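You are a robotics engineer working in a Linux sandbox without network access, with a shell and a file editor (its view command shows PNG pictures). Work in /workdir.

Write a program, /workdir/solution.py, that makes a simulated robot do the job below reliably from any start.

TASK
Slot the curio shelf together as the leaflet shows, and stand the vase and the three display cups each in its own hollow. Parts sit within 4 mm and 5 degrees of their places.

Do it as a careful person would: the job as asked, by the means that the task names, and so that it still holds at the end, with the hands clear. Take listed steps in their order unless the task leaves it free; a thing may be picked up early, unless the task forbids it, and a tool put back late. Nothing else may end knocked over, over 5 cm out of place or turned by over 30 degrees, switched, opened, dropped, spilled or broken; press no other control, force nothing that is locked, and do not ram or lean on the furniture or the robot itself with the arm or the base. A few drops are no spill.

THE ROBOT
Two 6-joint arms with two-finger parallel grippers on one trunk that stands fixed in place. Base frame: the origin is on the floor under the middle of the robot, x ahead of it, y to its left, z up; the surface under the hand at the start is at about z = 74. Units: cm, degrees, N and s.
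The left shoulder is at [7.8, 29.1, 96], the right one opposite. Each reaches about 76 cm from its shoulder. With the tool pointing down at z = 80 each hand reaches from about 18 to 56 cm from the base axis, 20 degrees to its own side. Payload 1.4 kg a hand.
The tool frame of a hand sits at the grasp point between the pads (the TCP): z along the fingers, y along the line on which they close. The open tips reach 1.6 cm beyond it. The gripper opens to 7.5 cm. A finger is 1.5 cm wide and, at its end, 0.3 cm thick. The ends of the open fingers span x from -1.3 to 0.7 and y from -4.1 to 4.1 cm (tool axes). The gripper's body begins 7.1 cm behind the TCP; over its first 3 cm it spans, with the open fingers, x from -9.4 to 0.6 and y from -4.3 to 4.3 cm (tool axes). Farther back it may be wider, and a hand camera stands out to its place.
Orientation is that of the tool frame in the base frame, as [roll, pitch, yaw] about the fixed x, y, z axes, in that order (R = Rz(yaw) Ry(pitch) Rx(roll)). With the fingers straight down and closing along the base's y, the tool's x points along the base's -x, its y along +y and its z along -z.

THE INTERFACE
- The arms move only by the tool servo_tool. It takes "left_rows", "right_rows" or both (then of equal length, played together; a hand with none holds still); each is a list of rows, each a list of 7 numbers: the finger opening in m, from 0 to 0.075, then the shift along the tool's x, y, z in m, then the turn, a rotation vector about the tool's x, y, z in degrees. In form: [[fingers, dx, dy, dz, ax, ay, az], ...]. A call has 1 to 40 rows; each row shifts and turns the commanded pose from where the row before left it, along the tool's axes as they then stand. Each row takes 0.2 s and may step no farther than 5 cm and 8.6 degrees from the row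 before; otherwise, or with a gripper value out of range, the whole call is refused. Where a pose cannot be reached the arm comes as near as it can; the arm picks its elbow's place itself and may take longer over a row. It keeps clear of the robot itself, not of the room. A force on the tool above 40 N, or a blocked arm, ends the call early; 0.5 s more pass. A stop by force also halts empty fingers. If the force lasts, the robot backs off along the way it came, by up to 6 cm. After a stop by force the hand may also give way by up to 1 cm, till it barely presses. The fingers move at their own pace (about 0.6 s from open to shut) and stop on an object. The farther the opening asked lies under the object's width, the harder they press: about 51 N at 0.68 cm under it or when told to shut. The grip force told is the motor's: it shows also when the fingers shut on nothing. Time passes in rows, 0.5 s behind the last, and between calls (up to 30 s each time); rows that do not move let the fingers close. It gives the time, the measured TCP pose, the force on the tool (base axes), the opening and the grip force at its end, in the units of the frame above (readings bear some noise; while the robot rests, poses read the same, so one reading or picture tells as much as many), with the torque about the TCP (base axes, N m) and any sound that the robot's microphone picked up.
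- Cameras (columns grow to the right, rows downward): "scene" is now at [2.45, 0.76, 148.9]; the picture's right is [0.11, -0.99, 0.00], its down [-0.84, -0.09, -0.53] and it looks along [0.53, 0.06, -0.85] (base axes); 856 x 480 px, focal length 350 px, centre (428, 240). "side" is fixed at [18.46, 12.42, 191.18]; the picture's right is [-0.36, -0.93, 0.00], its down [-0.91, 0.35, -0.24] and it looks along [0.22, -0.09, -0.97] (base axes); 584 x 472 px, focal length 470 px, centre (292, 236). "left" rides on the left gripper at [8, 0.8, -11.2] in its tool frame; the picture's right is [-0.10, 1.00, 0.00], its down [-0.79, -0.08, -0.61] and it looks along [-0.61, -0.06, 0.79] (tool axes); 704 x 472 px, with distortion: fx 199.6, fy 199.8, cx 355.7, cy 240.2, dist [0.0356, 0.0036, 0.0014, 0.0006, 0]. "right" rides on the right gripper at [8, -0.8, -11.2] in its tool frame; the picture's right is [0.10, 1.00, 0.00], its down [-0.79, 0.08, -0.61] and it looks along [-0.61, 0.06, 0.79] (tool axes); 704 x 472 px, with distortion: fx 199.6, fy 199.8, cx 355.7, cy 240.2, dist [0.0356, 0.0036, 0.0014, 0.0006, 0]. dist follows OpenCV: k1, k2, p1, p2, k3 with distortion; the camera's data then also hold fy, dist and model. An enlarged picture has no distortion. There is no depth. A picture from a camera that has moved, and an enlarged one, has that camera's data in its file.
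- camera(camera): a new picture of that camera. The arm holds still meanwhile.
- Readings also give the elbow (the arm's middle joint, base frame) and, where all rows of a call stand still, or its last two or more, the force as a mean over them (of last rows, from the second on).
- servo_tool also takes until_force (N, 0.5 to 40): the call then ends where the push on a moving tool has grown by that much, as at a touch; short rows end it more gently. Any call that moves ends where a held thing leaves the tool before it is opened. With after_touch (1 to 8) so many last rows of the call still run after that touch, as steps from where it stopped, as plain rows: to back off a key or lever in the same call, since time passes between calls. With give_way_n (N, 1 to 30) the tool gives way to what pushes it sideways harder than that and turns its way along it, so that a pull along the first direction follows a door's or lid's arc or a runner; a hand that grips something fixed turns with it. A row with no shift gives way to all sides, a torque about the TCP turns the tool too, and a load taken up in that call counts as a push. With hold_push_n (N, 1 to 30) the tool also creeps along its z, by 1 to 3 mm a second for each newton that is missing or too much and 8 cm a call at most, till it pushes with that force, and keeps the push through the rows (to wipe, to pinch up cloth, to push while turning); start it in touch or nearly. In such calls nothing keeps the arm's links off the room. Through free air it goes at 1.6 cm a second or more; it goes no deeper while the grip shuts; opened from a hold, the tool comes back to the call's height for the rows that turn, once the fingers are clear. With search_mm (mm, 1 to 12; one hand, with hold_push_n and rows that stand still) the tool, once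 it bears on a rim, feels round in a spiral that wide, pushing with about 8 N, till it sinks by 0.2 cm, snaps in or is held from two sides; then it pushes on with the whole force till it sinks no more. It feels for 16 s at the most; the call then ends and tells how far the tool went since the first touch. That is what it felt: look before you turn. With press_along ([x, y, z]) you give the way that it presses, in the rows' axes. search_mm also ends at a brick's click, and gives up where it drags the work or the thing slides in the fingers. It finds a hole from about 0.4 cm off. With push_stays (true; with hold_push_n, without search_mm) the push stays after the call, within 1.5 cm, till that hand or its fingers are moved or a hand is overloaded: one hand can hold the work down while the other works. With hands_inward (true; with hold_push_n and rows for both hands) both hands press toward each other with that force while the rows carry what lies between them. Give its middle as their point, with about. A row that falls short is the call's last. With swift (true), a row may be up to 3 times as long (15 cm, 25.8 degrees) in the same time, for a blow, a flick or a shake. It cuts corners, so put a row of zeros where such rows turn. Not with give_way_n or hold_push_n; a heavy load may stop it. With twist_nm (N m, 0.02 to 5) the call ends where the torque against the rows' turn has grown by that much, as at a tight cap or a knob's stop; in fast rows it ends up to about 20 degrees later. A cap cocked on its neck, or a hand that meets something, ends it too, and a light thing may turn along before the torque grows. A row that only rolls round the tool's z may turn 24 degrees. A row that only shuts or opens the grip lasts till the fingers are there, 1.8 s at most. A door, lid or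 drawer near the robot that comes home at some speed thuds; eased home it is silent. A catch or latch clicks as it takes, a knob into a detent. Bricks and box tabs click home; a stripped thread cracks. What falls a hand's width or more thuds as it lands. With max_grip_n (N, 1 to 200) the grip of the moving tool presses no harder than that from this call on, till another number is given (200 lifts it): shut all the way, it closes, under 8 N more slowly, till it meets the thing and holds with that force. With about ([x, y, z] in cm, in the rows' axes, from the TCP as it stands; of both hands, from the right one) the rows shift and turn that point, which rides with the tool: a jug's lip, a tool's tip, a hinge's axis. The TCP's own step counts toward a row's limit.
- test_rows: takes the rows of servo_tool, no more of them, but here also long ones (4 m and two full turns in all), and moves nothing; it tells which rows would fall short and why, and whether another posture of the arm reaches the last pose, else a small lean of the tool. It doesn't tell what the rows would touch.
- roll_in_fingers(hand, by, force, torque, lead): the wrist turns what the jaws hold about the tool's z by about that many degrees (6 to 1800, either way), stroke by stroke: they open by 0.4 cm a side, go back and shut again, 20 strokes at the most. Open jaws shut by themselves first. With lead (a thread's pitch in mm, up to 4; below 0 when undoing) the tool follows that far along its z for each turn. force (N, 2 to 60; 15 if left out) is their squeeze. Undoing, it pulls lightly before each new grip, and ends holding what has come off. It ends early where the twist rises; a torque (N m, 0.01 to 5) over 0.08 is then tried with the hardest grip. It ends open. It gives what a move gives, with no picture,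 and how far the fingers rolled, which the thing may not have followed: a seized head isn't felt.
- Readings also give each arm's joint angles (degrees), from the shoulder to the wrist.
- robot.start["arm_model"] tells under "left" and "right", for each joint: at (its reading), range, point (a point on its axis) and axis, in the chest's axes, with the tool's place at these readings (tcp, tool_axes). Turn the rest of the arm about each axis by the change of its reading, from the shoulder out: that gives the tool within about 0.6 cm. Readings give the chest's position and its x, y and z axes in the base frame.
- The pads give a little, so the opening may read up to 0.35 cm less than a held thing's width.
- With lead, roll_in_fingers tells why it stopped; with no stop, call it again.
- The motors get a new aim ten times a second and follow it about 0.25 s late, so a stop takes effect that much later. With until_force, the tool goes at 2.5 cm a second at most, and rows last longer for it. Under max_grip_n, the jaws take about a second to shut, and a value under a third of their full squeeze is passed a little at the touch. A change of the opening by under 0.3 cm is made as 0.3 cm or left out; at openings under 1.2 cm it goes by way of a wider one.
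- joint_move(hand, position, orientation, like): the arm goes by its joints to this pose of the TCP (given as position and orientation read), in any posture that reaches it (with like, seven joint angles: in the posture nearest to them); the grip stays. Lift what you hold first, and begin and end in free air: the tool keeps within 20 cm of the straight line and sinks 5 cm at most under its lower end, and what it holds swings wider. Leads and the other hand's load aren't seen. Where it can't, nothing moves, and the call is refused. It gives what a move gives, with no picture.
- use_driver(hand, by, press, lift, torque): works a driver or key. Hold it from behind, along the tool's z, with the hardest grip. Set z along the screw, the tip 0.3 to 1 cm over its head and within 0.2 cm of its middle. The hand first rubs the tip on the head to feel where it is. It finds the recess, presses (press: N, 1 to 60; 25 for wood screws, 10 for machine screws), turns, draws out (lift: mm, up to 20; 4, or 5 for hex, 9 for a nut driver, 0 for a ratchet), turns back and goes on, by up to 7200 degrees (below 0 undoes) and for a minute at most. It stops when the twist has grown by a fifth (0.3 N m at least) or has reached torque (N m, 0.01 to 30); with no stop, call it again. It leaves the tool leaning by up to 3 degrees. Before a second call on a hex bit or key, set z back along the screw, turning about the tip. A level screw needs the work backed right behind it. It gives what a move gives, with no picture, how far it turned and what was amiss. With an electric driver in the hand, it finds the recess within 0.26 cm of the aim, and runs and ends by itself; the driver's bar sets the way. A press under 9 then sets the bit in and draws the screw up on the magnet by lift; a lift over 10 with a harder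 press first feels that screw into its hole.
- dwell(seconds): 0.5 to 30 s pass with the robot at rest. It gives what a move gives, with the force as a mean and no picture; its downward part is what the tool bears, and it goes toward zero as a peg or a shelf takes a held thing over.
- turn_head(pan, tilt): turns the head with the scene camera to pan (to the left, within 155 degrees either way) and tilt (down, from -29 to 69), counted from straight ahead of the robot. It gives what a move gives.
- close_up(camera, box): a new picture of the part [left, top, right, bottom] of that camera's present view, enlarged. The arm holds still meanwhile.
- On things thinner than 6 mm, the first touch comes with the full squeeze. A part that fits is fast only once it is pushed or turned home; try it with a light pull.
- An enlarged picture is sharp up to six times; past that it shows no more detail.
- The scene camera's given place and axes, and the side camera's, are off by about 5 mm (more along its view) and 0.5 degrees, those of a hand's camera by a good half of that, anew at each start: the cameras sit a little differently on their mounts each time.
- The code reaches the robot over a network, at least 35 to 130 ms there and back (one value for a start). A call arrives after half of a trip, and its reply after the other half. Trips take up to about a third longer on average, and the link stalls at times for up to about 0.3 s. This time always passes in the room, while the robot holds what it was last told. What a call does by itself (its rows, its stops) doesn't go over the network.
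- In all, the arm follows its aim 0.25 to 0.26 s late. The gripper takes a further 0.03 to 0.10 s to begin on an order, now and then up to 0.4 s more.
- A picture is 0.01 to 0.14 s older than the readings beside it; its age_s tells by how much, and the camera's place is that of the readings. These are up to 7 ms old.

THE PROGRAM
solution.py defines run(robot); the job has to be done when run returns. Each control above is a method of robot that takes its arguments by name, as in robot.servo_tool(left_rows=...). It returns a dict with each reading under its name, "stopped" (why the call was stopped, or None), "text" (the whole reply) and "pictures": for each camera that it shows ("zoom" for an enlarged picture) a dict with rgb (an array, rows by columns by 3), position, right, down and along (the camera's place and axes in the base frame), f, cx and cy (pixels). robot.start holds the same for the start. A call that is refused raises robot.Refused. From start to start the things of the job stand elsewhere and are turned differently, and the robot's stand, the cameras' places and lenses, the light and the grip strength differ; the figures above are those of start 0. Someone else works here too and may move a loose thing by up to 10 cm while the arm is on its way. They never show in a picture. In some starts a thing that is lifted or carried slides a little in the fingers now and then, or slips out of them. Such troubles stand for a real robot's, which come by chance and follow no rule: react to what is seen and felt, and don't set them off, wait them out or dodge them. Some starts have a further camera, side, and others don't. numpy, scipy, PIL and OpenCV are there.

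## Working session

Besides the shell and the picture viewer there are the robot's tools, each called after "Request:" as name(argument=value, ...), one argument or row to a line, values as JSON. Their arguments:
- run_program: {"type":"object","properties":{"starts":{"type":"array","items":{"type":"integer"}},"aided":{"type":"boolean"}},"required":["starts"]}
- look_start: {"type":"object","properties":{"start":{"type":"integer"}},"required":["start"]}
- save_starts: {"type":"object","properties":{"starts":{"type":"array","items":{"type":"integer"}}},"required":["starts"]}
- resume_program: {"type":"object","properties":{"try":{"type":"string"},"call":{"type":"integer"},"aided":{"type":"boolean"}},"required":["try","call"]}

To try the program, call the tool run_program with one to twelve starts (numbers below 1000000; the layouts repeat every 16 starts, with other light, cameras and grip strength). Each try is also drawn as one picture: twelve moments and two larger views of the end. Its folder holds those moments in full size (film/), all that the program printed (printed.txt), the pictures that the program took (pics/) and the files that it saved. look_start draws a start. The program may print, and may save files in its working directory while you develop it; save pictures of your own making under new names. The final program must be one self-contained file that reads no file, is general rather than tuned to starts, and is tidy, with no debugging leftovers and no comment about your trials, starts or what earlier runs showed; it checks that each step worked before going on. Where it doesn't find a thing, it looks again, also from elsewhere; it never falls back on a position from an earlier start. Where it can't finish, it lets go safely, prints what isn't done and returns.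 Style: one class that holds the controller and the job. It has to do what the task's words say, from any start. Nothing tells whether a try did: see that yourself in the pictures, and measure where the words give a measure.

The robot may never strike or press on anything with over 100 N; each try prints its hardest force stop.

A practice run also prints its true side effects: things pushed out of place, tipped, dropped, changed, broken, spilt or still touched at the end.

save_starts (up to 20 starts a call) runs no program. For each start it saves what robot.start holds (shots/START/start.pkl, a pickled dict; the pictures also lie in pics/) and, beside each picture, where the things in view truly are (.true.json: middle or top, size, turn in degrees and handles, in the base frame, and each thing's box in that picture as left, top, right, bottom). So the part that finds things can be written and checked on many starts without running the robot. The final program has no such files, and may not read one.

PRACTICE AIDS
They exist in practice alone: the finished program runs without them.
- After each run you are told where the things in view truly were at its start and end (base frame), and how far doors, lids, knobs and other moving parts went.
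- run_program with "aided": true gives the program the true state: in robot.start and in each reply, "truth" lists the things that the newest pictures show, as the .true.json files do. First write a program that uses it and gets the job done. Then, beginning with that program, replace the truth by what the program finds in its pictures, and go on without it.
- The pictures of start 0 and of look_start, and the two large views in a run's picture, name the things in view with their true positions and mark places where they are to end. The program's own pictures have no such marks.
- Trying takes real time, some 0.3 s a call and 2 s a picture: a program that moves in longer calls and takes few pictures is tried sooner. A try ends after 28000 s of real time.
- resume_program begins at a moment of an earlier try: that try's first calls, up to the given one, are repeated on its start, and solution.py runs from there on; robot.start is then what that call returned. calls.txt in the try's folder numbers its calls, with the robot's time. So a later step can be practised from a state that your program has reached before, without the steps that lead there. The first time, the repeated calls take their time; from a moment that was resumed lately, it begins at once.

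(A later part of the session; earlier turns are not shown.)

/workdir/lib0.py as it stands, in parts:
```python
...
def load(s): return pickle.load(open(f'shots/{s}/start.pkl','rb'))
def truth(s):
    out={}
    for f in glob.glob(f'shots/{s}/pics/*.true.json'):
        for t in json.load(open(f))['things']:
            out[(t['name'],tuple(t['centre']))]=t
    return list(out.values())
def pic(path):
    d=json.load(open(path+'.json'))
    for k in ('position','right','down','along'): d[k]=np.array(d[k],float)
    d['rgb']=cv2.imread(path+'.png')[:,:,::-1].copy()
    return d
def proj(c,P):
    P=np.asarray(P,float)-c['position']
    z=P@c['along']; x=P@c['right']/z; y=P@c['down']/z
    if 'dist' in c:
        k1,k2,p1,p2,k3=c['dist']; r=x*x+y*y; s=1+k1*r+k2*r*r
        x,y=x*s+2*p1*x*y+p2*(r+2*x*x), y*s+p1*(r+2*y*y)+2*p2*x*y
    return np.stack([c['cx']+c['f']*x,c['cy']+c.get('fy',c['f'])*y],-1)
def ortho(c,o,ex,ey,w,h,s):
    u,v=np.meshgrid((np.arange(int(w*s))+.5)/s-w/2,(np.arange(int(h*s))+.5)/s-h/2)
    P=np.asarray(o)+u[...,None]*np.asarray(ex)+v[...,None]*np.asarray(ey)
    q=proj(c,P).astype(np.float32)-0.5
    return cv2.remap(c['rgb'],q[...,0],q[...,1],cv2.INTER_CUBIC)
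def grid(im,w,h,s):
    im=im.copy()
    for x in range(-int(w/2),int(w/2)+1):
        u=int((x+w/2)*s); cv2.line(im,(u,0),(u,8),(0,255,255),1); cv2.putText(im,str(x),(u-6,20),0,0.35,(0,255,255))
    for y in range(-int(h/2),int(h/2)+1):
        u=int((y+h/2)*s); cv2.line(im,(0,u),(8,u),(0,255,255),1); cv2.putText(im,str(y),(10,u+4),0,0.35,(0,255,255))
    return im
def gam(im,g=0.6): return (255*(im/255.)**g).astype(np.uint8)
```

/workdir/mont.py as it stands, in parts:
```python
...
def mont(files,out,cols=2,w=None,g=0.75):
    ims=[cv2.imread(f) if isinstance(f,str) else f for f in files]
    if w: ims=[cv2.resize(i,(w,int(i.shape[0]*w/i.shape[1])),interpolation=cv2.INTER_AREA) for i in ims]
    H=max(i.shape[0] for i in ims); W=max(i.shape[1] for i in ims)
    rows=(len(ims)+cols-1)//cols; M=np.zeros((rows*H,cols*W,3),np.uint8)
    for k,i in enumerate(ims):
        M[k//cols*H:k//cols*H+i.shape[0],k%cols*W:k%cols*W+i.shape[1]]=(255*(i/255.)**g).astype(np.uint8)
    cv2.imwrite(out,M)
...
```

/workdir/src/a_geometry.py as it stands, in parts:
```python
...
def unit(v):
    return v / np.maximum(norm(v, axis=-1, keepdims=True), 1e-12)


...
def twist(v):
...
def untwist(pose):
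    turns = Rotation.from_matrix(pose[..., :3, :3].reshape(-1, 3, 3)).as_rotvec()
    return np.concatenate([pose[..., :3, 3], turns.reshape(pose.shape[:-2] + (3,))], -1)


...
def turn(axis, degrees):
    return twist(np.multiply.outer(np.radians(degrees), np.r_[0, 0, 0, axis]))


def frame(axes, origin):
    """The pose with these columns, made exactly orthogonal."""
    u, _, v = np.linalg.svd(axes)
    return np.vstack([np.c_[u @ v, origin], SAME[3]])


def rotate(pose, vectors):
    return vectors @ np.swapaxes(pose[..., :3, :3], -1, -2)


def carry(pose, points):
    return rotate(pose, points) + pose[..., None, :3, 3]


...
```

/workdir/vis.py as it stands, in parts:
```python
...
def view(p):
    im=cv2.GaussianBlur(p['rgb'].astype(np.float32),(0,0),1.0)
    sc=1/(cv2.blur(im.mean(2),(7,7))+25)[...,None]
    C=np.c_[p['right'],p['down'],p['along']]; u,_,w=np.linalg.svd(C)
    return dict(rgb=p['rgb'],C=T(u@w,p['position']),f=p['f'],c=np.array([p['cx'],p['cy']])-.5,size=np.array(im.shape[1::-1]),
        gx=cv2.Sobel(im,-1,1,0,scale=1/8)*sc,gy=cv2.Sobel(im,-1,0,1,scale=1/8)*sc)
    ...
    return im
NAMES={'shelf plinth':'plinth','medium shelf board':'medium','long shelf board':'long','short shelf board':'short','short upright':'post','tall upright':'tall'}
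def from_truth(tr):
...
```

View /workdir/v/a.png

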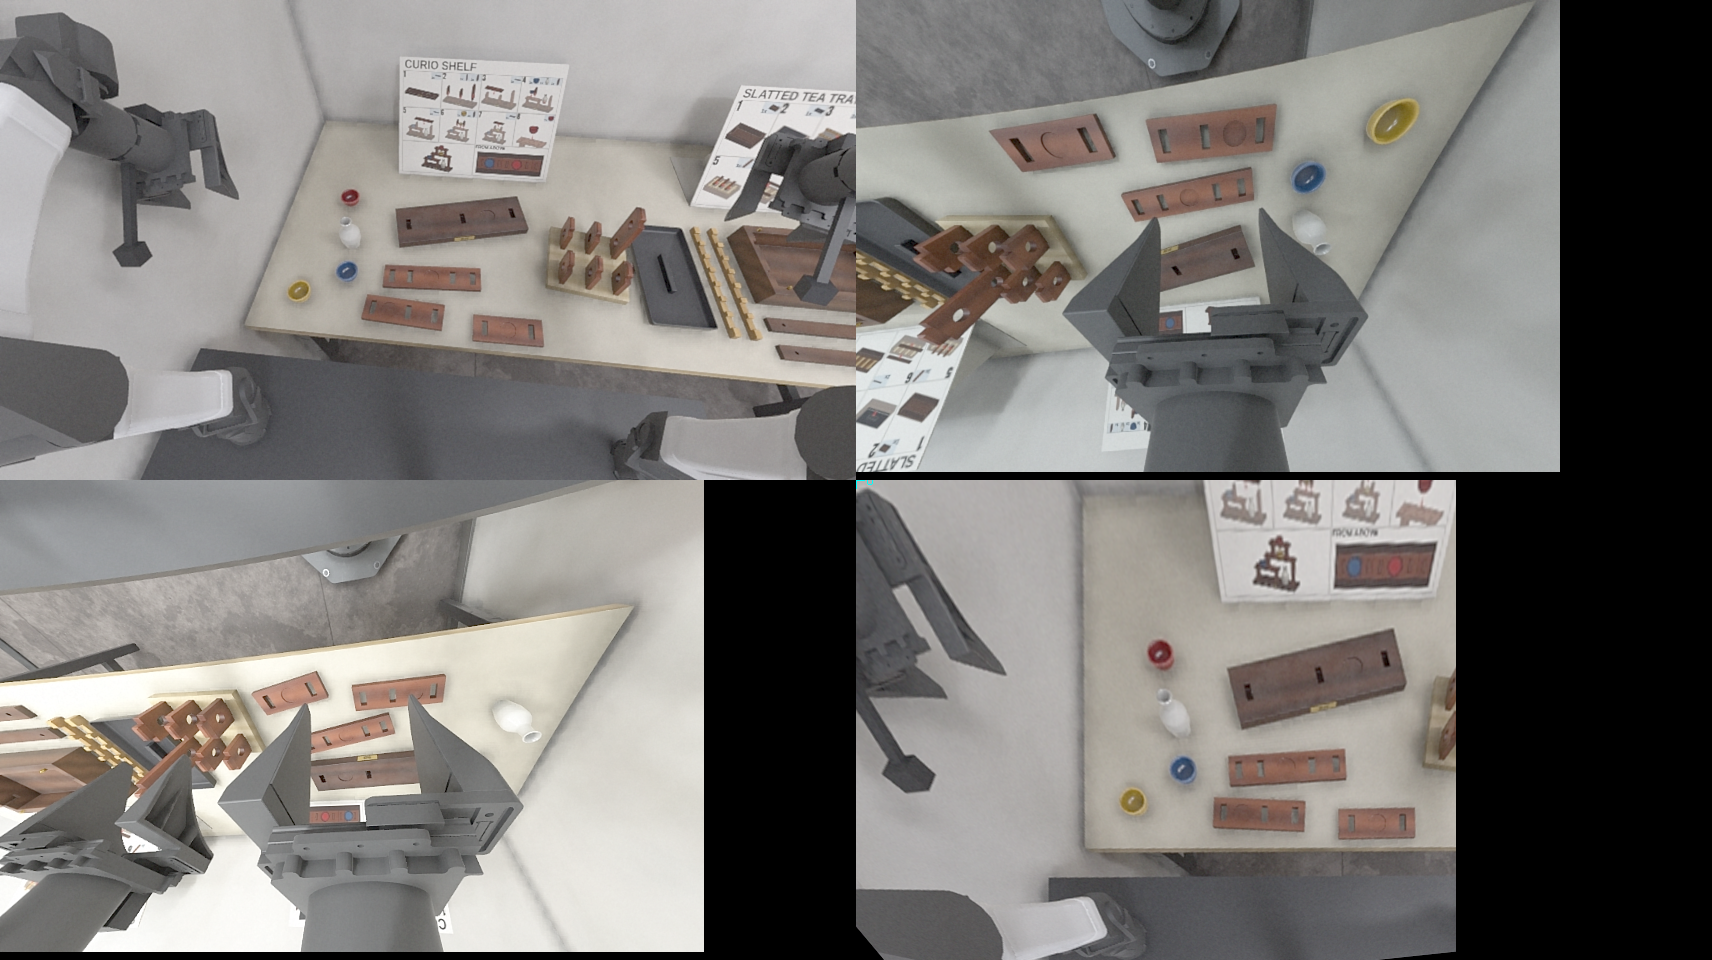

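```bash
cd /workdir
cat > tl.py <<'EOF'
import pickle,glob,numpy as np,cv2
from lib0 import *; from mont import mont; from kin import *
np.set_printoptions(precision=2,suppress=True,linewidth=170)
def pano(s):
    L=pickle.load(open(glob.glob(f'runs/01[01]_start{s}/log.pkl')[0],'rb'))
    t=[l['pic']['rgb'] for l in L[1:]]
    t=[k[:480,:856] if k.shape[0]>=480 else cv2.resize(k,(856,480)) for k in t]
    return dict(L[1]['pic'],rgb=np.hstack([np.vstack(t[:2]),np.vstack(t[2:])])),L[0]['truth']
if __name__=='__main__':
  res={}
  for s in range(16,32):
    p,tr=pano(s); tr=truth(s-16)
    o=ortho(p,[48,15,74],np.array([0,-1,0.]),np.array([-1,0,0.]),50,36,2).reshape(-1,3).astype(float); l=o.sum(1); ref=np.median(o[l>np.median(l)],0)
    def feat(P,r=2):
        u=proj(p,P).astype(int); c=np.log(np.median(p['rgb'][max(u[1]-r,0):u[1]+r+1,max(u[0]-r,0):u[0]+r+1].reshape(-1,3),0)/ref+.03)
        return [c[0]-c[1],c[2]-c[1],c.mean()]
    for t in tr:
        n=t['name']; M=T(Rz(t['yaw']),t['centre'])
        off={'shelf plinth':[-6,0,1.3],'long shelf board':[2.8,0,.6],'short shelf board':[3,1,.6],'display cup':[0,0,0],'bud vase':[0,0,0],'tall upright':[0,0,5.5]}.get(n)
        if off is None: continue
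        f=feat((M@[*off,1])[:3],9 if n in('display cup','bud vase') else 3)
        if n=='display cup': n='blue' if f[1]>0.2 and f[0]<0 else 'red' if f[0]>.5 else 'yellow'
        res.setdefault(n,[]).append(f)
    res.setdefault('wall',[]).append(feat(np.array([50,75,74.]),4))
    res.setdefault('ref',[]).append(ref)
  for n,f in res.items(): print(n,len(f),np.median(f,0),np.min(f,0),np.max(f,0))
  p,_=pano(19); ims=[]
  ims.append(grid(gam(ortho(p,[70,9,74],np.array([0,-1,0.]),np.array([-1,0,0.]),60,30,12),.7),60,30,12)[:,:,::-1])
  for s in (28,26,23):
    p,_=pano(s); o=ortho(p,[52,14,74],np.array([0,-1,0.]),np.array([-1,0,0.]),120,90,6).astype(np.float32); c=np.log(cv2.GaussianBlur(o,(0,0),2)+5); b=c[...,2]-(c[...,1]+c[...,0])/2; b-=np.median(b[200:400,200:500])
    ims.append(cv2.applyColorMap(np.clip(128+b*700,0,255).astype(np.uint8),cv2.COLORMAP_JET))
  mont(ims,'v/a.png',g=1)
EOF
python3 tl.py
```

```text
shelf plinth 16 [ 0.22 -0.01 -1.1 ] [ 0.18 -0.05 -1.21] [ 0.27  0.02 -0.96]
tall upright 16 [ 0.35 -0.12 -0.9 ] [ 0.18 -0.3  -1.19] [ 0.59 -0.02 -0.57]
blue 16 [-0.2   0.36 -0.88] [-0.26  0.34 -1.14] [-0.15  0.44 -0.79]
long shelf board 16 [ 0.48 -0.19 -0.72] [ 0.44 -0.2  -0.88] [ 0.52 -0.12 -0.62]
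yellow 18 [ 0.2  -0.56 -0.76] [ 0.18 -0.84 -1.  ] [ 0.48  0.08 -0.39]
short shelf board 16 [ 0.47 -0.14 -0.72] [ 0.35 -0.19 -0.95] [ 0.5  -0.04 -0.62]
red 14 [ 0.71  0.07 -1.12] [ 0.55 -0.01 -1.32] [ 0.86  0.1  -0.82]
bud vase 16 [-0.03  0.08  0.25] [-0.04  0.06  0.18] [-0.02  0.09  0.32]
wall 16 [-0.02  0.06 -0.03] [-0.03  0.05 -0.18] [-0.    0.07  0.06]
ref 16 [163. 150. 131.] [125. 122. 105.] [195. 176. 161.]
```

View /workdir/v/a.png

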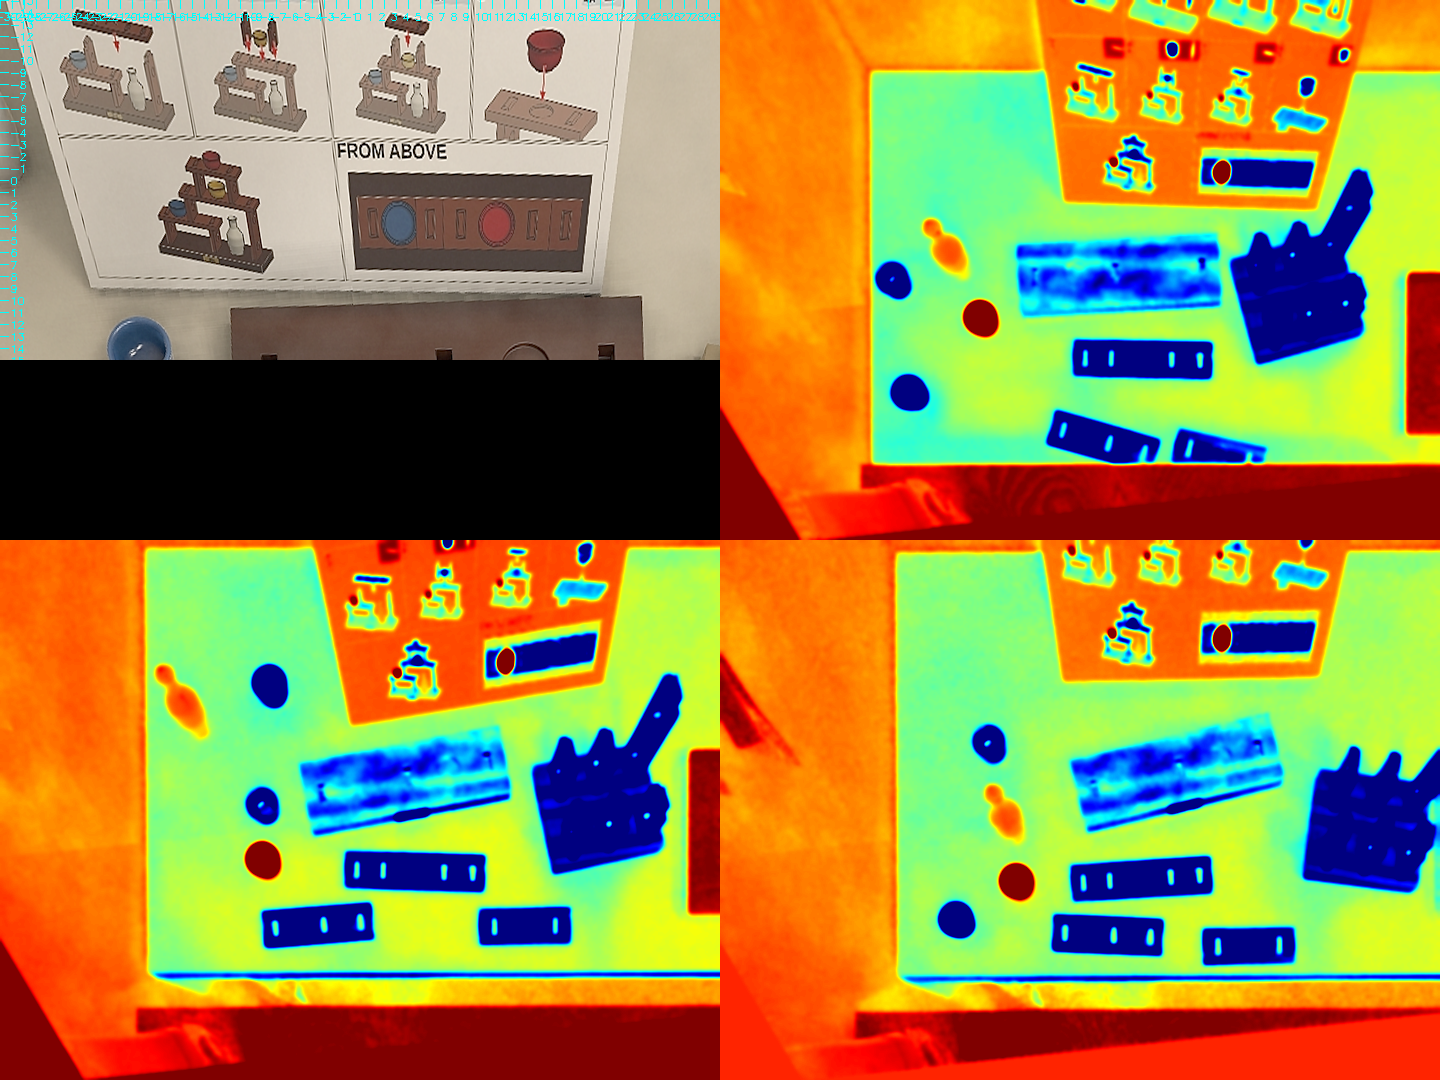

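```bash
cd /workdir && cat > src/b_shapes.py <<'EOF'
# ---------------------------------------------------------------------------- the kit

EDGE_STEP = 0.1
TENON = 1.4
HOLLOW_DEPTH = 0.3
HALF_TURN = turn(Z, 180)
QUARTER_TURNS = turn(Z, [0, 90, 180, 270])

# Mean and spread of redness, blueness and lightness, as logarithms against the table top.
COLOURS = {
    "table": ((0, 0, 0), (0.05, 0.04, 0.45)),
    "dark wood": ((0.22, -0.13, -1.1), (0.1, 0.1, 0.4)),
    "red wood": ((0.47, -0.4, -0.8), (0.13, 0.16, 0.5)),
    "pale wood": ((0.04, -0.25, -0.15), (0.08, 0.12, 0.5)),
    "white": ((-0.03, 0.1, 0.2), (0.05, 0.05, 0.25)),
    "blue": ((-0.25, 0.55, -0.9), (0.2, 0.3, 0.7)),
    "yellow": ((0.22, -0.9, -0.65), (0.13, 0.35, 0.7)),
    "red": ((0.9, -0.4, -1.1), (0.3, 0.3, 0.7)),
}


def solid(corners):
    """A convex solid: its planes, and a ball around it."""
    corners = np.asarray(corners, float)
    centre = corners.mean(0)
    planes = np.unique(ConvexHull(corners).equations.round(5), axis=0)
    return planes, centre, norm(corners - centre, axis=1).max()


def block(low, high):
    return solid(list(product(*zip(low, high))))


def placed(pose, solids):
    back = inv(pose)
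    return [(planes @ back, carry(pose, centre)[0], radius) for planes, centre, radius in solids]


def clearance(points, solids, enough=np.inf):
    """The distance of each point to the nearest solid, told up to `enough`."""
    flat = points.reshape(-1, 3)
    gap = np.full(len(flat), float(enough))
    for planes, centre, radius in solids:
        near = np.flatnonzero(dot(flat - centre, flat - centre) < (radius + enough) ** 2)
        outside = (planes[:, :3] @ flat[near].T + planes[:, 3:]).max(0)
        gap[near] = np.minimum(gap[near], outside)
    return gap.reshape(points.shape[:-1])


def hidden(eye, points, solids):
    """Which of the points lie behind a solid, seen from the eye."""
    rays = unit(points - eye)
    behind = np.zeros(len(points), bool)
    for planes, centre, radius in solids:
        tangent = np.sqrt(max(dot(centre - eye, centre - eye) - radius ** 2, 0)) or -np.inf
        near = np.flatnonzero(rays @ (centre - eye) > tangent)
        start = planes[:, :3] @ eye + planes[:, 3] + 0.03
        change = (points[near] - eye) @ planes[:, :3].T + 1e-9
        crossing = -start / change
        enters = np.where(change < 0, crossing, 0).max(1, initial=0)
        behind[near] |= enters < np.where(change > 0, crossing, 1).min(1, initial=1)
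    return behind


def edge(start, end, faces, widths=(9, 9)):
    """Samples of an edge: point, direction, the two faces' normals and their widths."""
    start, end = np.array(start, float), np.array(end, float)
    way = unit(end - start)
    along = np.arange(0.15, norm(end - start) - 0.1, EDGE_STEP)[:, None]
    return np.c_[start + along * way, np.tile(np.r_[way, *faces, *widths], (len(along), 1))]


def ring(centre, radius, normal):
    angle = np.arange(0, 2 * np.pi, EDGE_STEP / radius)[:, None]
    spokes = np.cos(angle) * Y + np.sin(angle) * np.cross(normal, Y)
    return np.c_[centre + radius * spokes, np.cross(normal, spokes),
                 np.tile(np.r_[normal, normal, 9, 9], (len(angle), 1))]


def border(corners, normal):
    return [edge(a, b, (normal, normal)) for a, b in zip(corners, np.roll(corners, 1, 0))]


def slab(size, colour, slots=(), hollow=None, through=True):
    """A board or block, with slots at these places along it and a hollow (place, radius)."""
    half, axes, edges = np.array(size) / 2, np.eye(3), []
    for k, s, t in product(range(3), (-1, 1), (-1, 1)):
        i, j = (k + 1) % 3, (k + 2) % 3
        middle, reach = half * (s * axes[i] + t * axes[j]), half * axes[k]
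        edges.append(edge(middle - reach, middle + reach, (s * axes[i], t * axes[j]),
                          (size[j], size[i])))
    mouth = np.array([[-1, -1, 0], [1, -1, 0], [1, 1, 0], [-1, 1, 0]]) * [0.65, 1.65, 0]
    for x, side in product(slots, (1, -1) if through else (1,)):
        edges += border(mouth + [x, 0, side * half[2]], side * Z)
    if hollow:
        edges.append(ring(np.array([hollow[0], 0, half[2]]), hollow[1], Z))
    rim = [(x, y, 1) for x in np.linspace(-1, 1, 6) for y in (-1, 1)] + [(-1, 0, 1), (1, 0, 1)]
    return SimpleNamespace(
        half=half, colour=colour, edges=np.vstack(edges), solids=[block(-half, half)],
        inside=rim * (half - [0.7, 0.7, 0.3]), outside=rim * (half + [1.3, 1.3, -0.3]),
        cloud=np.vstack([rim * half, rim * half * [1, 1, -1]]))


def upright(body, holes):
    """A plate with a chamfered tenon at each end."""
    shoulder, edges, solids = body / 2, [], [block((-0.6, -2.9, -body / 2), (0.6, 2.9, body / 2))]
    neck, tip = shoulder + TENON - 0.3, shoulder + TENON
    for s in (-1, 1):
        edges += [ring(np.array([0.6 * s, 0, z]), 1.1, s * X) for z in holes]
        edges += [edge((0.6 * s, 2.9 * t, -shoulder), (0.6 * s, 2.9 * t, shoulder),
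                       (s * X, t * Y), (5.8, 1.2)) for t in (-1, 1)]
    for s, up in product((-1, 1), (-1, 1)):
        z0, z1, z2 = up * shoulder, up * neck, up * tip
        bevel_x, bevel_y = unit(1.2 * s * X + up * Z), unit(1.2 * s * Y + up * Z)
        edges += [
            edge((-0.6, 2.9 * s, z0), (0.6, 2.9 * s, z0), (s * Y, up * Z), (body, 1.3)),
            edge((0.35 * s, -1.35, z2), (0.35 * s, 1.35, z2), (bevel_x, up * Z), (0.2, 0.2)),
            edge((-0.35, 1.35 * s, z2), (0.35, 1.35 * s, z2), (bevel_y, up * Z), (0.2, 0.2)),
            edge((0.6 * s, -1.6, z1), (0.6 * s, 1.6, z1), (bevel_x, s * X), (0.2, 0.2))]
        for t in (-1, 1):
            x, faces = 0.6 * t, (t * X, s * Y)
            edges += [edge((x, 1.6 * s, z0), (x, 2.9 * s, z0), (t * X, up * Z), (body, 1.2)),
                      edge((x, 1.6 * s, z0), (x, 1.6 * s, z1), faces, (3.2, 1.2))]
    corners = np.array(list(product((-1, 1), repeat=3)))
    solids.append(solid(np.vstack([corners * [0.6, 1.6, neck], corners * [0.35, 1.35, tip]])))
    rim = [(0, y, z) for z in np.linspace(-1, 1, 4) for y in (-1, 1)]
    half = np.array([0.6, 2.9, tip])
    return SimpleNamespace(
        half=half, colour="red wood", edges=np.vstack(edges), solids=solids,
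        inside=np.vstack([rim * np.array([0, 2.2, shoulder - 0.6]), [Z * neck, -Z * neck]]),
        outside=rim * (half + 1.3),
        cloud=np.vstack([corners * [0.6, 2.9, shoulder], corners * [0.4, 1.4, tip], rim * half * 0.6]))


def vessel(profile, colour, waist=None):
    """A round thing from its (radius, height) profile; convex above and below the waist."""
    profile = np.array(profile, float) - [0, profile[-1][1] / 2]
    arc = np.r_[0, np.cumsum(norm(np.diff(profile, axis=0), axis=1))]
    fine = np.stack([np.interp(np.arange(0, arc[-1], 0.05), arc, p) for p in profile.T], 1)
    slope = unit(np.gradient(cv2.GaussianBlur(fine, (1, 7), 0, borderType=cv2.BORDER_REPLICATE),
                             axis=0))

    def spun(section, count):
        turns = turn(Z, np.linspace(0, 360, count + 1))
        return rotate(turns, np.insert(section, 1, 0, axis=1))

    pieces = [profile[1:-1]] if waist is None else [profile[1:waist + 1], profile[waist:-1]]
    radius, top = profile.max(0)
    return SimpleNamespace(
        half=np.array([radius, radius, top]), colour=colour, edges=None,
        surface=np.concatenate([spun(fine, 90), spun(slope[:, ::-1] * [1, -1], 90)], -1),
        solids=[solid(spun(np.r_[p[:-1:2], p[-1:]], 10).reshape(-1, 3)) for p in pieces],
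        inside=spun(profile[2:-1:2] * [0.55, 0.9], 4)[1:].reshape(-1, 3),
        outside=spun(np.array([[radius + 1.6, 0]]), 8)[1:].reshape(-1, 3),
        cloud=spun(profile[1:-1:2], 8)[1:].reshape(-1, 3))


def leaflet():
    """The folded card that stands behind the plinth."""
    half = np.array([21, 9.65, 13.25])
    face = np.array([[-1, -1, -1], [1, -1, -1], [1, 0, 1], [-1, 0, 1]]) * half
    rim = np.vstack([np.linspace(a, b, 6) for a, b in zip(face, np.roll(face, 1, 0))])
    middle = face.mean(0)
    return SimpleNamespace(
        half=half, colour="white", edges=np.vstack(border(face, unit(-26.5 * Y + 9.65 * Z))),
        solids=[solid(np.vstack([face, face * [1, -1, 1]]))], cloud=rim,
        inside=middle + (rim - middle) * 0.93, outside=middle + (rim - middle) * 1.1)


CUP = [(1.1, 0), (1.45, 0), (1.9, 0.5), (2.2, 1.2), (2.35, 2.0), (2.4, 2.5), (2.55, 2.62),
       (2.55, 2.8), (2.38, 2.9), (2.25, 2.9)]
VASE = [(1.4, 0), (1.7, 0), (2.15, 1.5), (2.45, 3.1), (2.47, 4.9), (2.2, 5.8), (1.1, 7.3),
        (1.0, 8.2), (1.0, 9.0), (1.3, 9.4), (1.25, 9.6), (1.0, 9.6)]
POSTS = [f"short upright {k}" for k in range(1, 6)]
UPRIGHTS = POSTS + ["tall upright"]
BOARDS = ["long board", "medium board", "short board"]
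VESSELS = ["blue cup", "yellow cup", "red cup", "vase"]
SHAPES = {
    "leaflet": leaflet(),
    "plinth": slab((33, 11, 2.6), "dark wood", (-13.5, 0.5, 13.5), (7, 2), through=False),
    "rack": slab((18, 17, 2), "pale wood"),
    "long board": slab((23, 5.8, 1.2), "red wood", (-9.5, -5.2, 4.8, 9.5), (-0.2, 1.75)),
    "medium board": slab((18, 5.8, 1.2), "red wood", (-7, 1, 7), (-3.3, 1.75)),
    "short board": slab((15, 5.8, 1.2), "red wood", (-5, 5), (0, 1.75)),
    "tall upright": upright(13.2, (-3.3, 3.3)),
    **dict.fromkeys(POSTS, upright(6, (0,))),
    **{f"{colour} cup": vessel(CUP, colour) for colour in ("blue", "yellow", "red")},
    "vase": vessel(VASE, "white", waist=6),
}
RACK_SEATS = list(product((-6, 0, 6), (-4.8, 4.8)))
RACK_FLOOR = -0.4

# The leaflet's steps: the part, and where its underside's middle goes in the plinth's frame.
STEPS = [
    ("short upright", -13.5, -0.1), ("short upright", 0.5, -0.1), ("tall upright", 13.5, -0.1),
    ("medium board", -6.5, 7.3),
    ("blue cup", -9.8, 8.5 - HOLLOW_DEPTH), ("vase", 7, 1.3 - HOLLOW_DEPTH),
    ("short upright", -5.5, 7.1),
    ("long board", 4, 14.5),
    ("yellow cup", 3.8, 15.7 - HOLLOW_DEPTH),
    ("short upright", -1.2, 14.3), ("short upright", 8.8, 14.3),
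    ("short board", 3.8, 21.7),
    ("red cup", 3.8, 22.9 - HOLLOW_DEPTH),
]

# The hand in the tool's frame: one finger with its pad at y = 0, the body and the camera.
FINGER = np.array([(-0.9, 0, 1.6), (0.7, 0, 1.6), (-0.9, 0.3, 1.6), (0.7, 0.3, 1.6),
                   (-10.2, 0, -5.6), (0.9, 0, -5.6), (-10.2, 2.3, -5.6), (0.9, 2.3, -5.6),
                   (-9.4, 0, -7.1), (0.6, 2.3, -7.1), (0.6, 0, -7.1), (-9.4, 2.3, -7.1)])
FINGER_SOLIDS = {side: [solid(FINGER * [1, side, 1])] for side in (-1, 1)}
HAND_SOLIDS = [block((-9.4, -4.3, -10.1), (1.0, 4.3, -5.8)),
               block((-7.6, -3.3, -19), (-1, 3.3, -10))]
CAMERA_SOLIDS = [block((7.3, -2, -13.8), (10.3, 2, -10.8)), block((-1, -1.3, -13.5), (8, 1.3, -11.5))]
LINK_SOLIDS = [block((-3.5, -3.5, -3), (3.5, 3.5, UPPER_ARM + 3))]
CHEST_SOLIDS = [block((-15, -41, -10), (15.5, 41, -6))]


def hand_balls(opening):
    """Balls (centre, radius) that fill the hand, in the tool's frame."""
    finger = [(-0.7, 1.45, 0.15), (0.5, 1.45, 0.15), (-2, 0, 0.35), (0.4, 0, 0.35),
              (-4, -2.3, 0.65), (-1.8, -2.3, 0.65), (0.2, -2.3, 0.65), (-6.6, -4, 0.9),
              (-0.1, -4, 0.9)] + [(x, -5.9, 1.15) for x in (-9, -6, -3, -0.3)]
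    balls = [(x, side * (opening / 2 + r), z, r) for x, z, r in finger for side in (-1, 1)]
    balls += [(x, y, -8.6, 1.7) for x in (-7.8, -4.4, -1) for y in (-2.7, 0, 2.7)]
    balls += [(-4.3, 0, -13, 3.5), (1, 0, -12.5, 1.3), (4.5, 0, -12.5, 1.3), (8.8, 0, -12.3, 2.3)]
    return np.array(balls)


EOF
cat > src/c_vision.py <<'EOF'
# ---------------------------------------------------------------------------- pictures

CAMERA_MOUNTS = {
    side: frame(np.array([[-0.0975 * s, 0.9952, 0], [-0.787, -0.077 * s, -0.612],
                          [-0.609, -0.0597 * s, 0.791]]).T, [8, 0.8 * s, -11.2])
    for side, s in SIDES.items()}
DIRECTIONS = 12


def picture_pose(picture):
    return frame(np.c_[picture["right"], picture["down"], picture["along"]], picture["position"])


def make_view(camera, picture):
    """A picture without distortion, with its gradients relative to the local brightness."""
    smooth = cv2.GaussianBlur(picture["rgb"].astype(np.float32), (0, 0), 1.0)
    gain = 1 / (cv2.blur(smooth.mean(2), (7, 7)) + 25)[..., None]
    return SimpleNamespace(
        camera=camera, rgb=picture["rgb"], f=picture["f"], size=np.array(smooth.shape[1::-1]),
        centre=np.array([picture["cx"], picture["cy"]]) - 0.5, edge_maps=None,
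        gx=cv2.Sobel(smooth, -1, 1, 0, scale=1 / 8) * gain,
        gy=cv2.Sobel(smooth, -1, 0, 1, scale=1 / 8) * gain)


def pixels(view, points):
    return view.centre + view.f * points[..., :2] / np.maximum(points[..., 2:], 1e-3)


def lookup(image, spots):
    """The image's values at these pixels; beyond its border those at the border."""
    columns = np.clip(spots[..., 0] + 0.5, 0, image.shape[1] - 1).astype(int)
    rows = np.clip(spots[..., 1] + 0.5, 0, image.shape[0] - 1).astype(int)
    return image[rows, columns]


def tints(rgb):
    red, green, blue = np.moveaxis(np.log(cv2.GaussianBlur(rgb.astype(np.float32), (0, 0), 2) + 5), -1, 0)
    return np.dstack([red - green, blue - (red + green) / 2, (red + green + blue) / 3])


def likeness(tint, colour):
    mean, deviation = np.float32(COLOURS[colour])
    return np.exp(-0.5 * (((tint - mean) / deviation) ** 2).sum(-1))


def outline(shape, eye, focal):
    """Points and directions of the shape's edges that face an eye, all in the shape's frame."""
    if shape.edges is None:
        grid = shape.surface
        facing = dot(eye - grid[..., :3], grid[..., 3:])
        found = []
        for a, b in ((np.s_[:-1], np.s_[1:]), (np.s_[:, :-1], np.s_[:, 1:])):
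            flips = facing[a] * facing[b] < 0
            share = (facing[a][flips] / (facing[a][flips] - facing[b][flips]))[:, None]
            found.append(grid[a][flips] * (1 - share) + grid[b][flips] * share)
        points, normals = np.hsplit(np.vstack(found), 2)
        return points, unit(np.cross(normals, eye - points))
    edges = shape.edges
    rays = eye - edges[:, :3]
    first, second = dot(edges[:, 6:9], rays), dot(edges[:, 9:12], rays)
    narrower = np.minimum(first * edges[:, 12], second * edges[:, 13]) * focal / dot(rays, rays)
    shown = ((first > 0) != (second > 0)) | ((first > 0) & (narrower > 3))
    return edges[shown, :3], edges[shown, 3:6]


def image_normals(view, pose, points, directions):
    """The pixels of edge points and the edges' normals there; pose leads to the camera."""
    spots = pixels(view, carry(pose, points))
    way = unit(pixels(view, carry(pose, points + 0.01 * directions)) - spots)
    return spots, way[:, ::-1] * [-1, 1]


def edge_candidates(view, spots, normals, reach):
    """The four strongest parallel edges within reach of each spot: offsets and weights."""
    steps = np.arange(-reach - 1, reach + 2, dtype=np.float32)
    gx = gy = 0
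    for aside in (-2, 0, 2):
        starts = spots + aside * normals[:, ::-1] * [1, -1]
        where = (starts[:, None] + steps[:, None] * normals[:, None]).astype(np.float32)
        gx = gx + cv2.remap(view.gx, where, None, cv2.INTER_LINEAR) / 3
        gy = gy + cv2.remap(view.gy, where, None, cv2.INTER_LINEAR) / 3
    nx, ny = normals.T[..., None, None]
    across, along = norm(gx * nx + gy * ny, axis=2), norm(gx * ny - gy * nx, axis=2)
    before, here, after = across[:, :-2], across[:, 1:-1], across[:, 2:]
    strength = np.where((here > before) & (here >= after), here - 2 * along[:, 1:-1], 0)
    vertex = 0.5 * (before - after) / np.minimum(before - 2 * here + after, -1e-9)
    best = np.argsort(-strength, axis=1)[:, :4]
    return (np.take_along_axis(steps[1:-1] + np.clip(vertex, -0.5, 0.5), best, 1),
            np.take_along_axis(np.clip((strength - 0.012) / 0.04, 0, 1), best, 1))


def edge_maps(view):
    """For each direction, every pixel's distance to an edge that runs that way."""
    if view.edge_maps is None:
        xx, xy, yy = [cv2.GaussianBlur(dot(a, b), (0, 0), 0.8) for a, b in
                      ((view.gx, view.gx), (view.gx, view.gy), (view.gy, view.gy))]
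        size, angle = 4000 * np.sqrt(np.hypot(xx - yy, 2 * xy)), np.arctan2(2 * xy, xx - yy) / 2
        found = cv2.Canny((size * np.cos(angle)).astype(np.int16),
                          (size * np.sin(angle)).astype(np.int16), 80, 140, L2gradient=True) > 0
        masks = [found & (np.cos(2 * (angle - k * np.pi / DIRECTIONS)) > np.cos(32 * DEGREE))
                 for k in range(DIRECTIONS)]
        view.edge_maps = np.stack([cv2.distanceTransform(np.uint8(~m), cv2.DIST_L2, 3) for m in masks])
    return view.edge_maps


def edge_search(view, pose, points, directions, covariance, rng):
    """A random search for the motions (pose @ motion) that lay the edges best on the picture."""
    maps, scale = edge_maps(view), np.linalg.cholesky(covariance)
    spots, normals = image_normals(view, pose, points, directions)
    bins = np.round(np.arctan2(normals[:, 1], normals[:, 0]) / np.pi * DIRECTIONS).astype(int)

    def moved(trials):
        return pixels(view, carry(pose @ twist(trials @ scale.T), points))

    def score(trials, tolerance):
        u, v = np.moveaxis(np.clip(moved(trials) + 0.5, 0, view.size - 1).astype(int), -1, 0)
        agreement = 1 / (1 + (maps[bins % DIRECTIONS, v, u] / tolerance) ** 2)
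        return agreement.mean(-1) - 0.004 * dot(trials, trials)

    trials = np.vstack([np.zeros(6), rng.normal(size=(2000, 6))])
    tolerance = max(2.0, np.median(norm(moved(trials[:50]) - spots, axis=-1)) / 4)
    trials = trials[np.argsort(-score(trials, tolerance))[:24]]
    for step in 0.4 * 0.68 ** np.arange(7):
        brood = trials[:, None] + step * rng.normal(size=(len(trials), 800 // len(trials), 6))
        brood[:, 0] = trials
        scores = score(brood, tolerance)
        best = np.argsort(-scores.max(1))[:max(4, int(0.7 * len(trials)))]
        trials, tolerance = brood[best, scores.argmax(1)[best]], max(1.5, 0.75 * tolerance)
    places = moved(trials)
    distinct = [k for k in range(len(trials))
                if all(norm(places[k] - places[j], axis=1).mean() > 2 for j in range(k))]
    return twist(trials[distinct] @ scale.T)


EOF
cat > tc.py <<'EOF'
for f in 'a_geometry b_shapes c_vision'.split(): exec(open(f'src/{f}.py').read())
from lib0 import load,proj; from mont import mont; import kin
np.set_printoptions(precision=4,suppress=True)
print({n:[len(s[0]) for s in v.solids] for n,v in SHAPES.items()})
Ms={'left':[],'right':[]}; ims=[]
for s in range(16):
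    d=load(s)
    for h in Ms: Ms[h].append(untwist(inv(CAMERA_MOUNTS[h])@inv(kin.T(kin.rpy(d[h+'_orientation']),d[h+'_position']))@picture_pose(d['pictures'][h])))
    if s in(9,3,8,13):
        h='left' if s!=8 else 'right'
        p=d['pictures'][h]; im=np.ascontiguousarray((255*(p['rgb']/255.)**.6).astype(np.uint8)[:,:,::-1])
        for z,c in((85,(0,0,255)),(88,(0,255,0)),(91,(255,0,0))):
            x=2.5+16.8*(148.9-z)/74.9; P=np.array([[x,y,z] for y in np.arange(-10,10.1,1)])+[0,d[h+'_position'][1],0]
            cv2.polylines(im,[proj(p,P).astype(np.int32)],False,c)
        ims.append(im[:160])
for h in Ms: print(h,np.mean(Ms[h],0),np.std(Ms[h],0))
mont(ims,'v/a.png',g=1)
EOF
python3 tc.py; python3 --version
```

```text
{'leaflet': [5], 'plinth': [6], 'rack': [6], 'long board': [6], 'medium board': [6], 'short board': [6], 'tall upright': [6, 14], 'short upright 1': [6, 14], 'short upright 2': [6, 14], 'short upright 3': [6, 14], 'short upright 4': [6, 14], 'short upright 5': [6, 14], 'blue cup': [32], 'yellow cup': [32], 'red cup': [32], 'vase': [32, 12]}
left [-0.0124 -0.0194 -0.0132  0.0002 -0.0003 -0.0007] [0.0776 0.0565 0.0567 0.001  0.0011 0.0008]
right [ 0.0178 -0.0239  0.008   0.0003 -0.0004 -0.0005] [0.0742 0.0894 0.0631 0.0011 0.0011 0.001 ]
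Python 3.13.15
```

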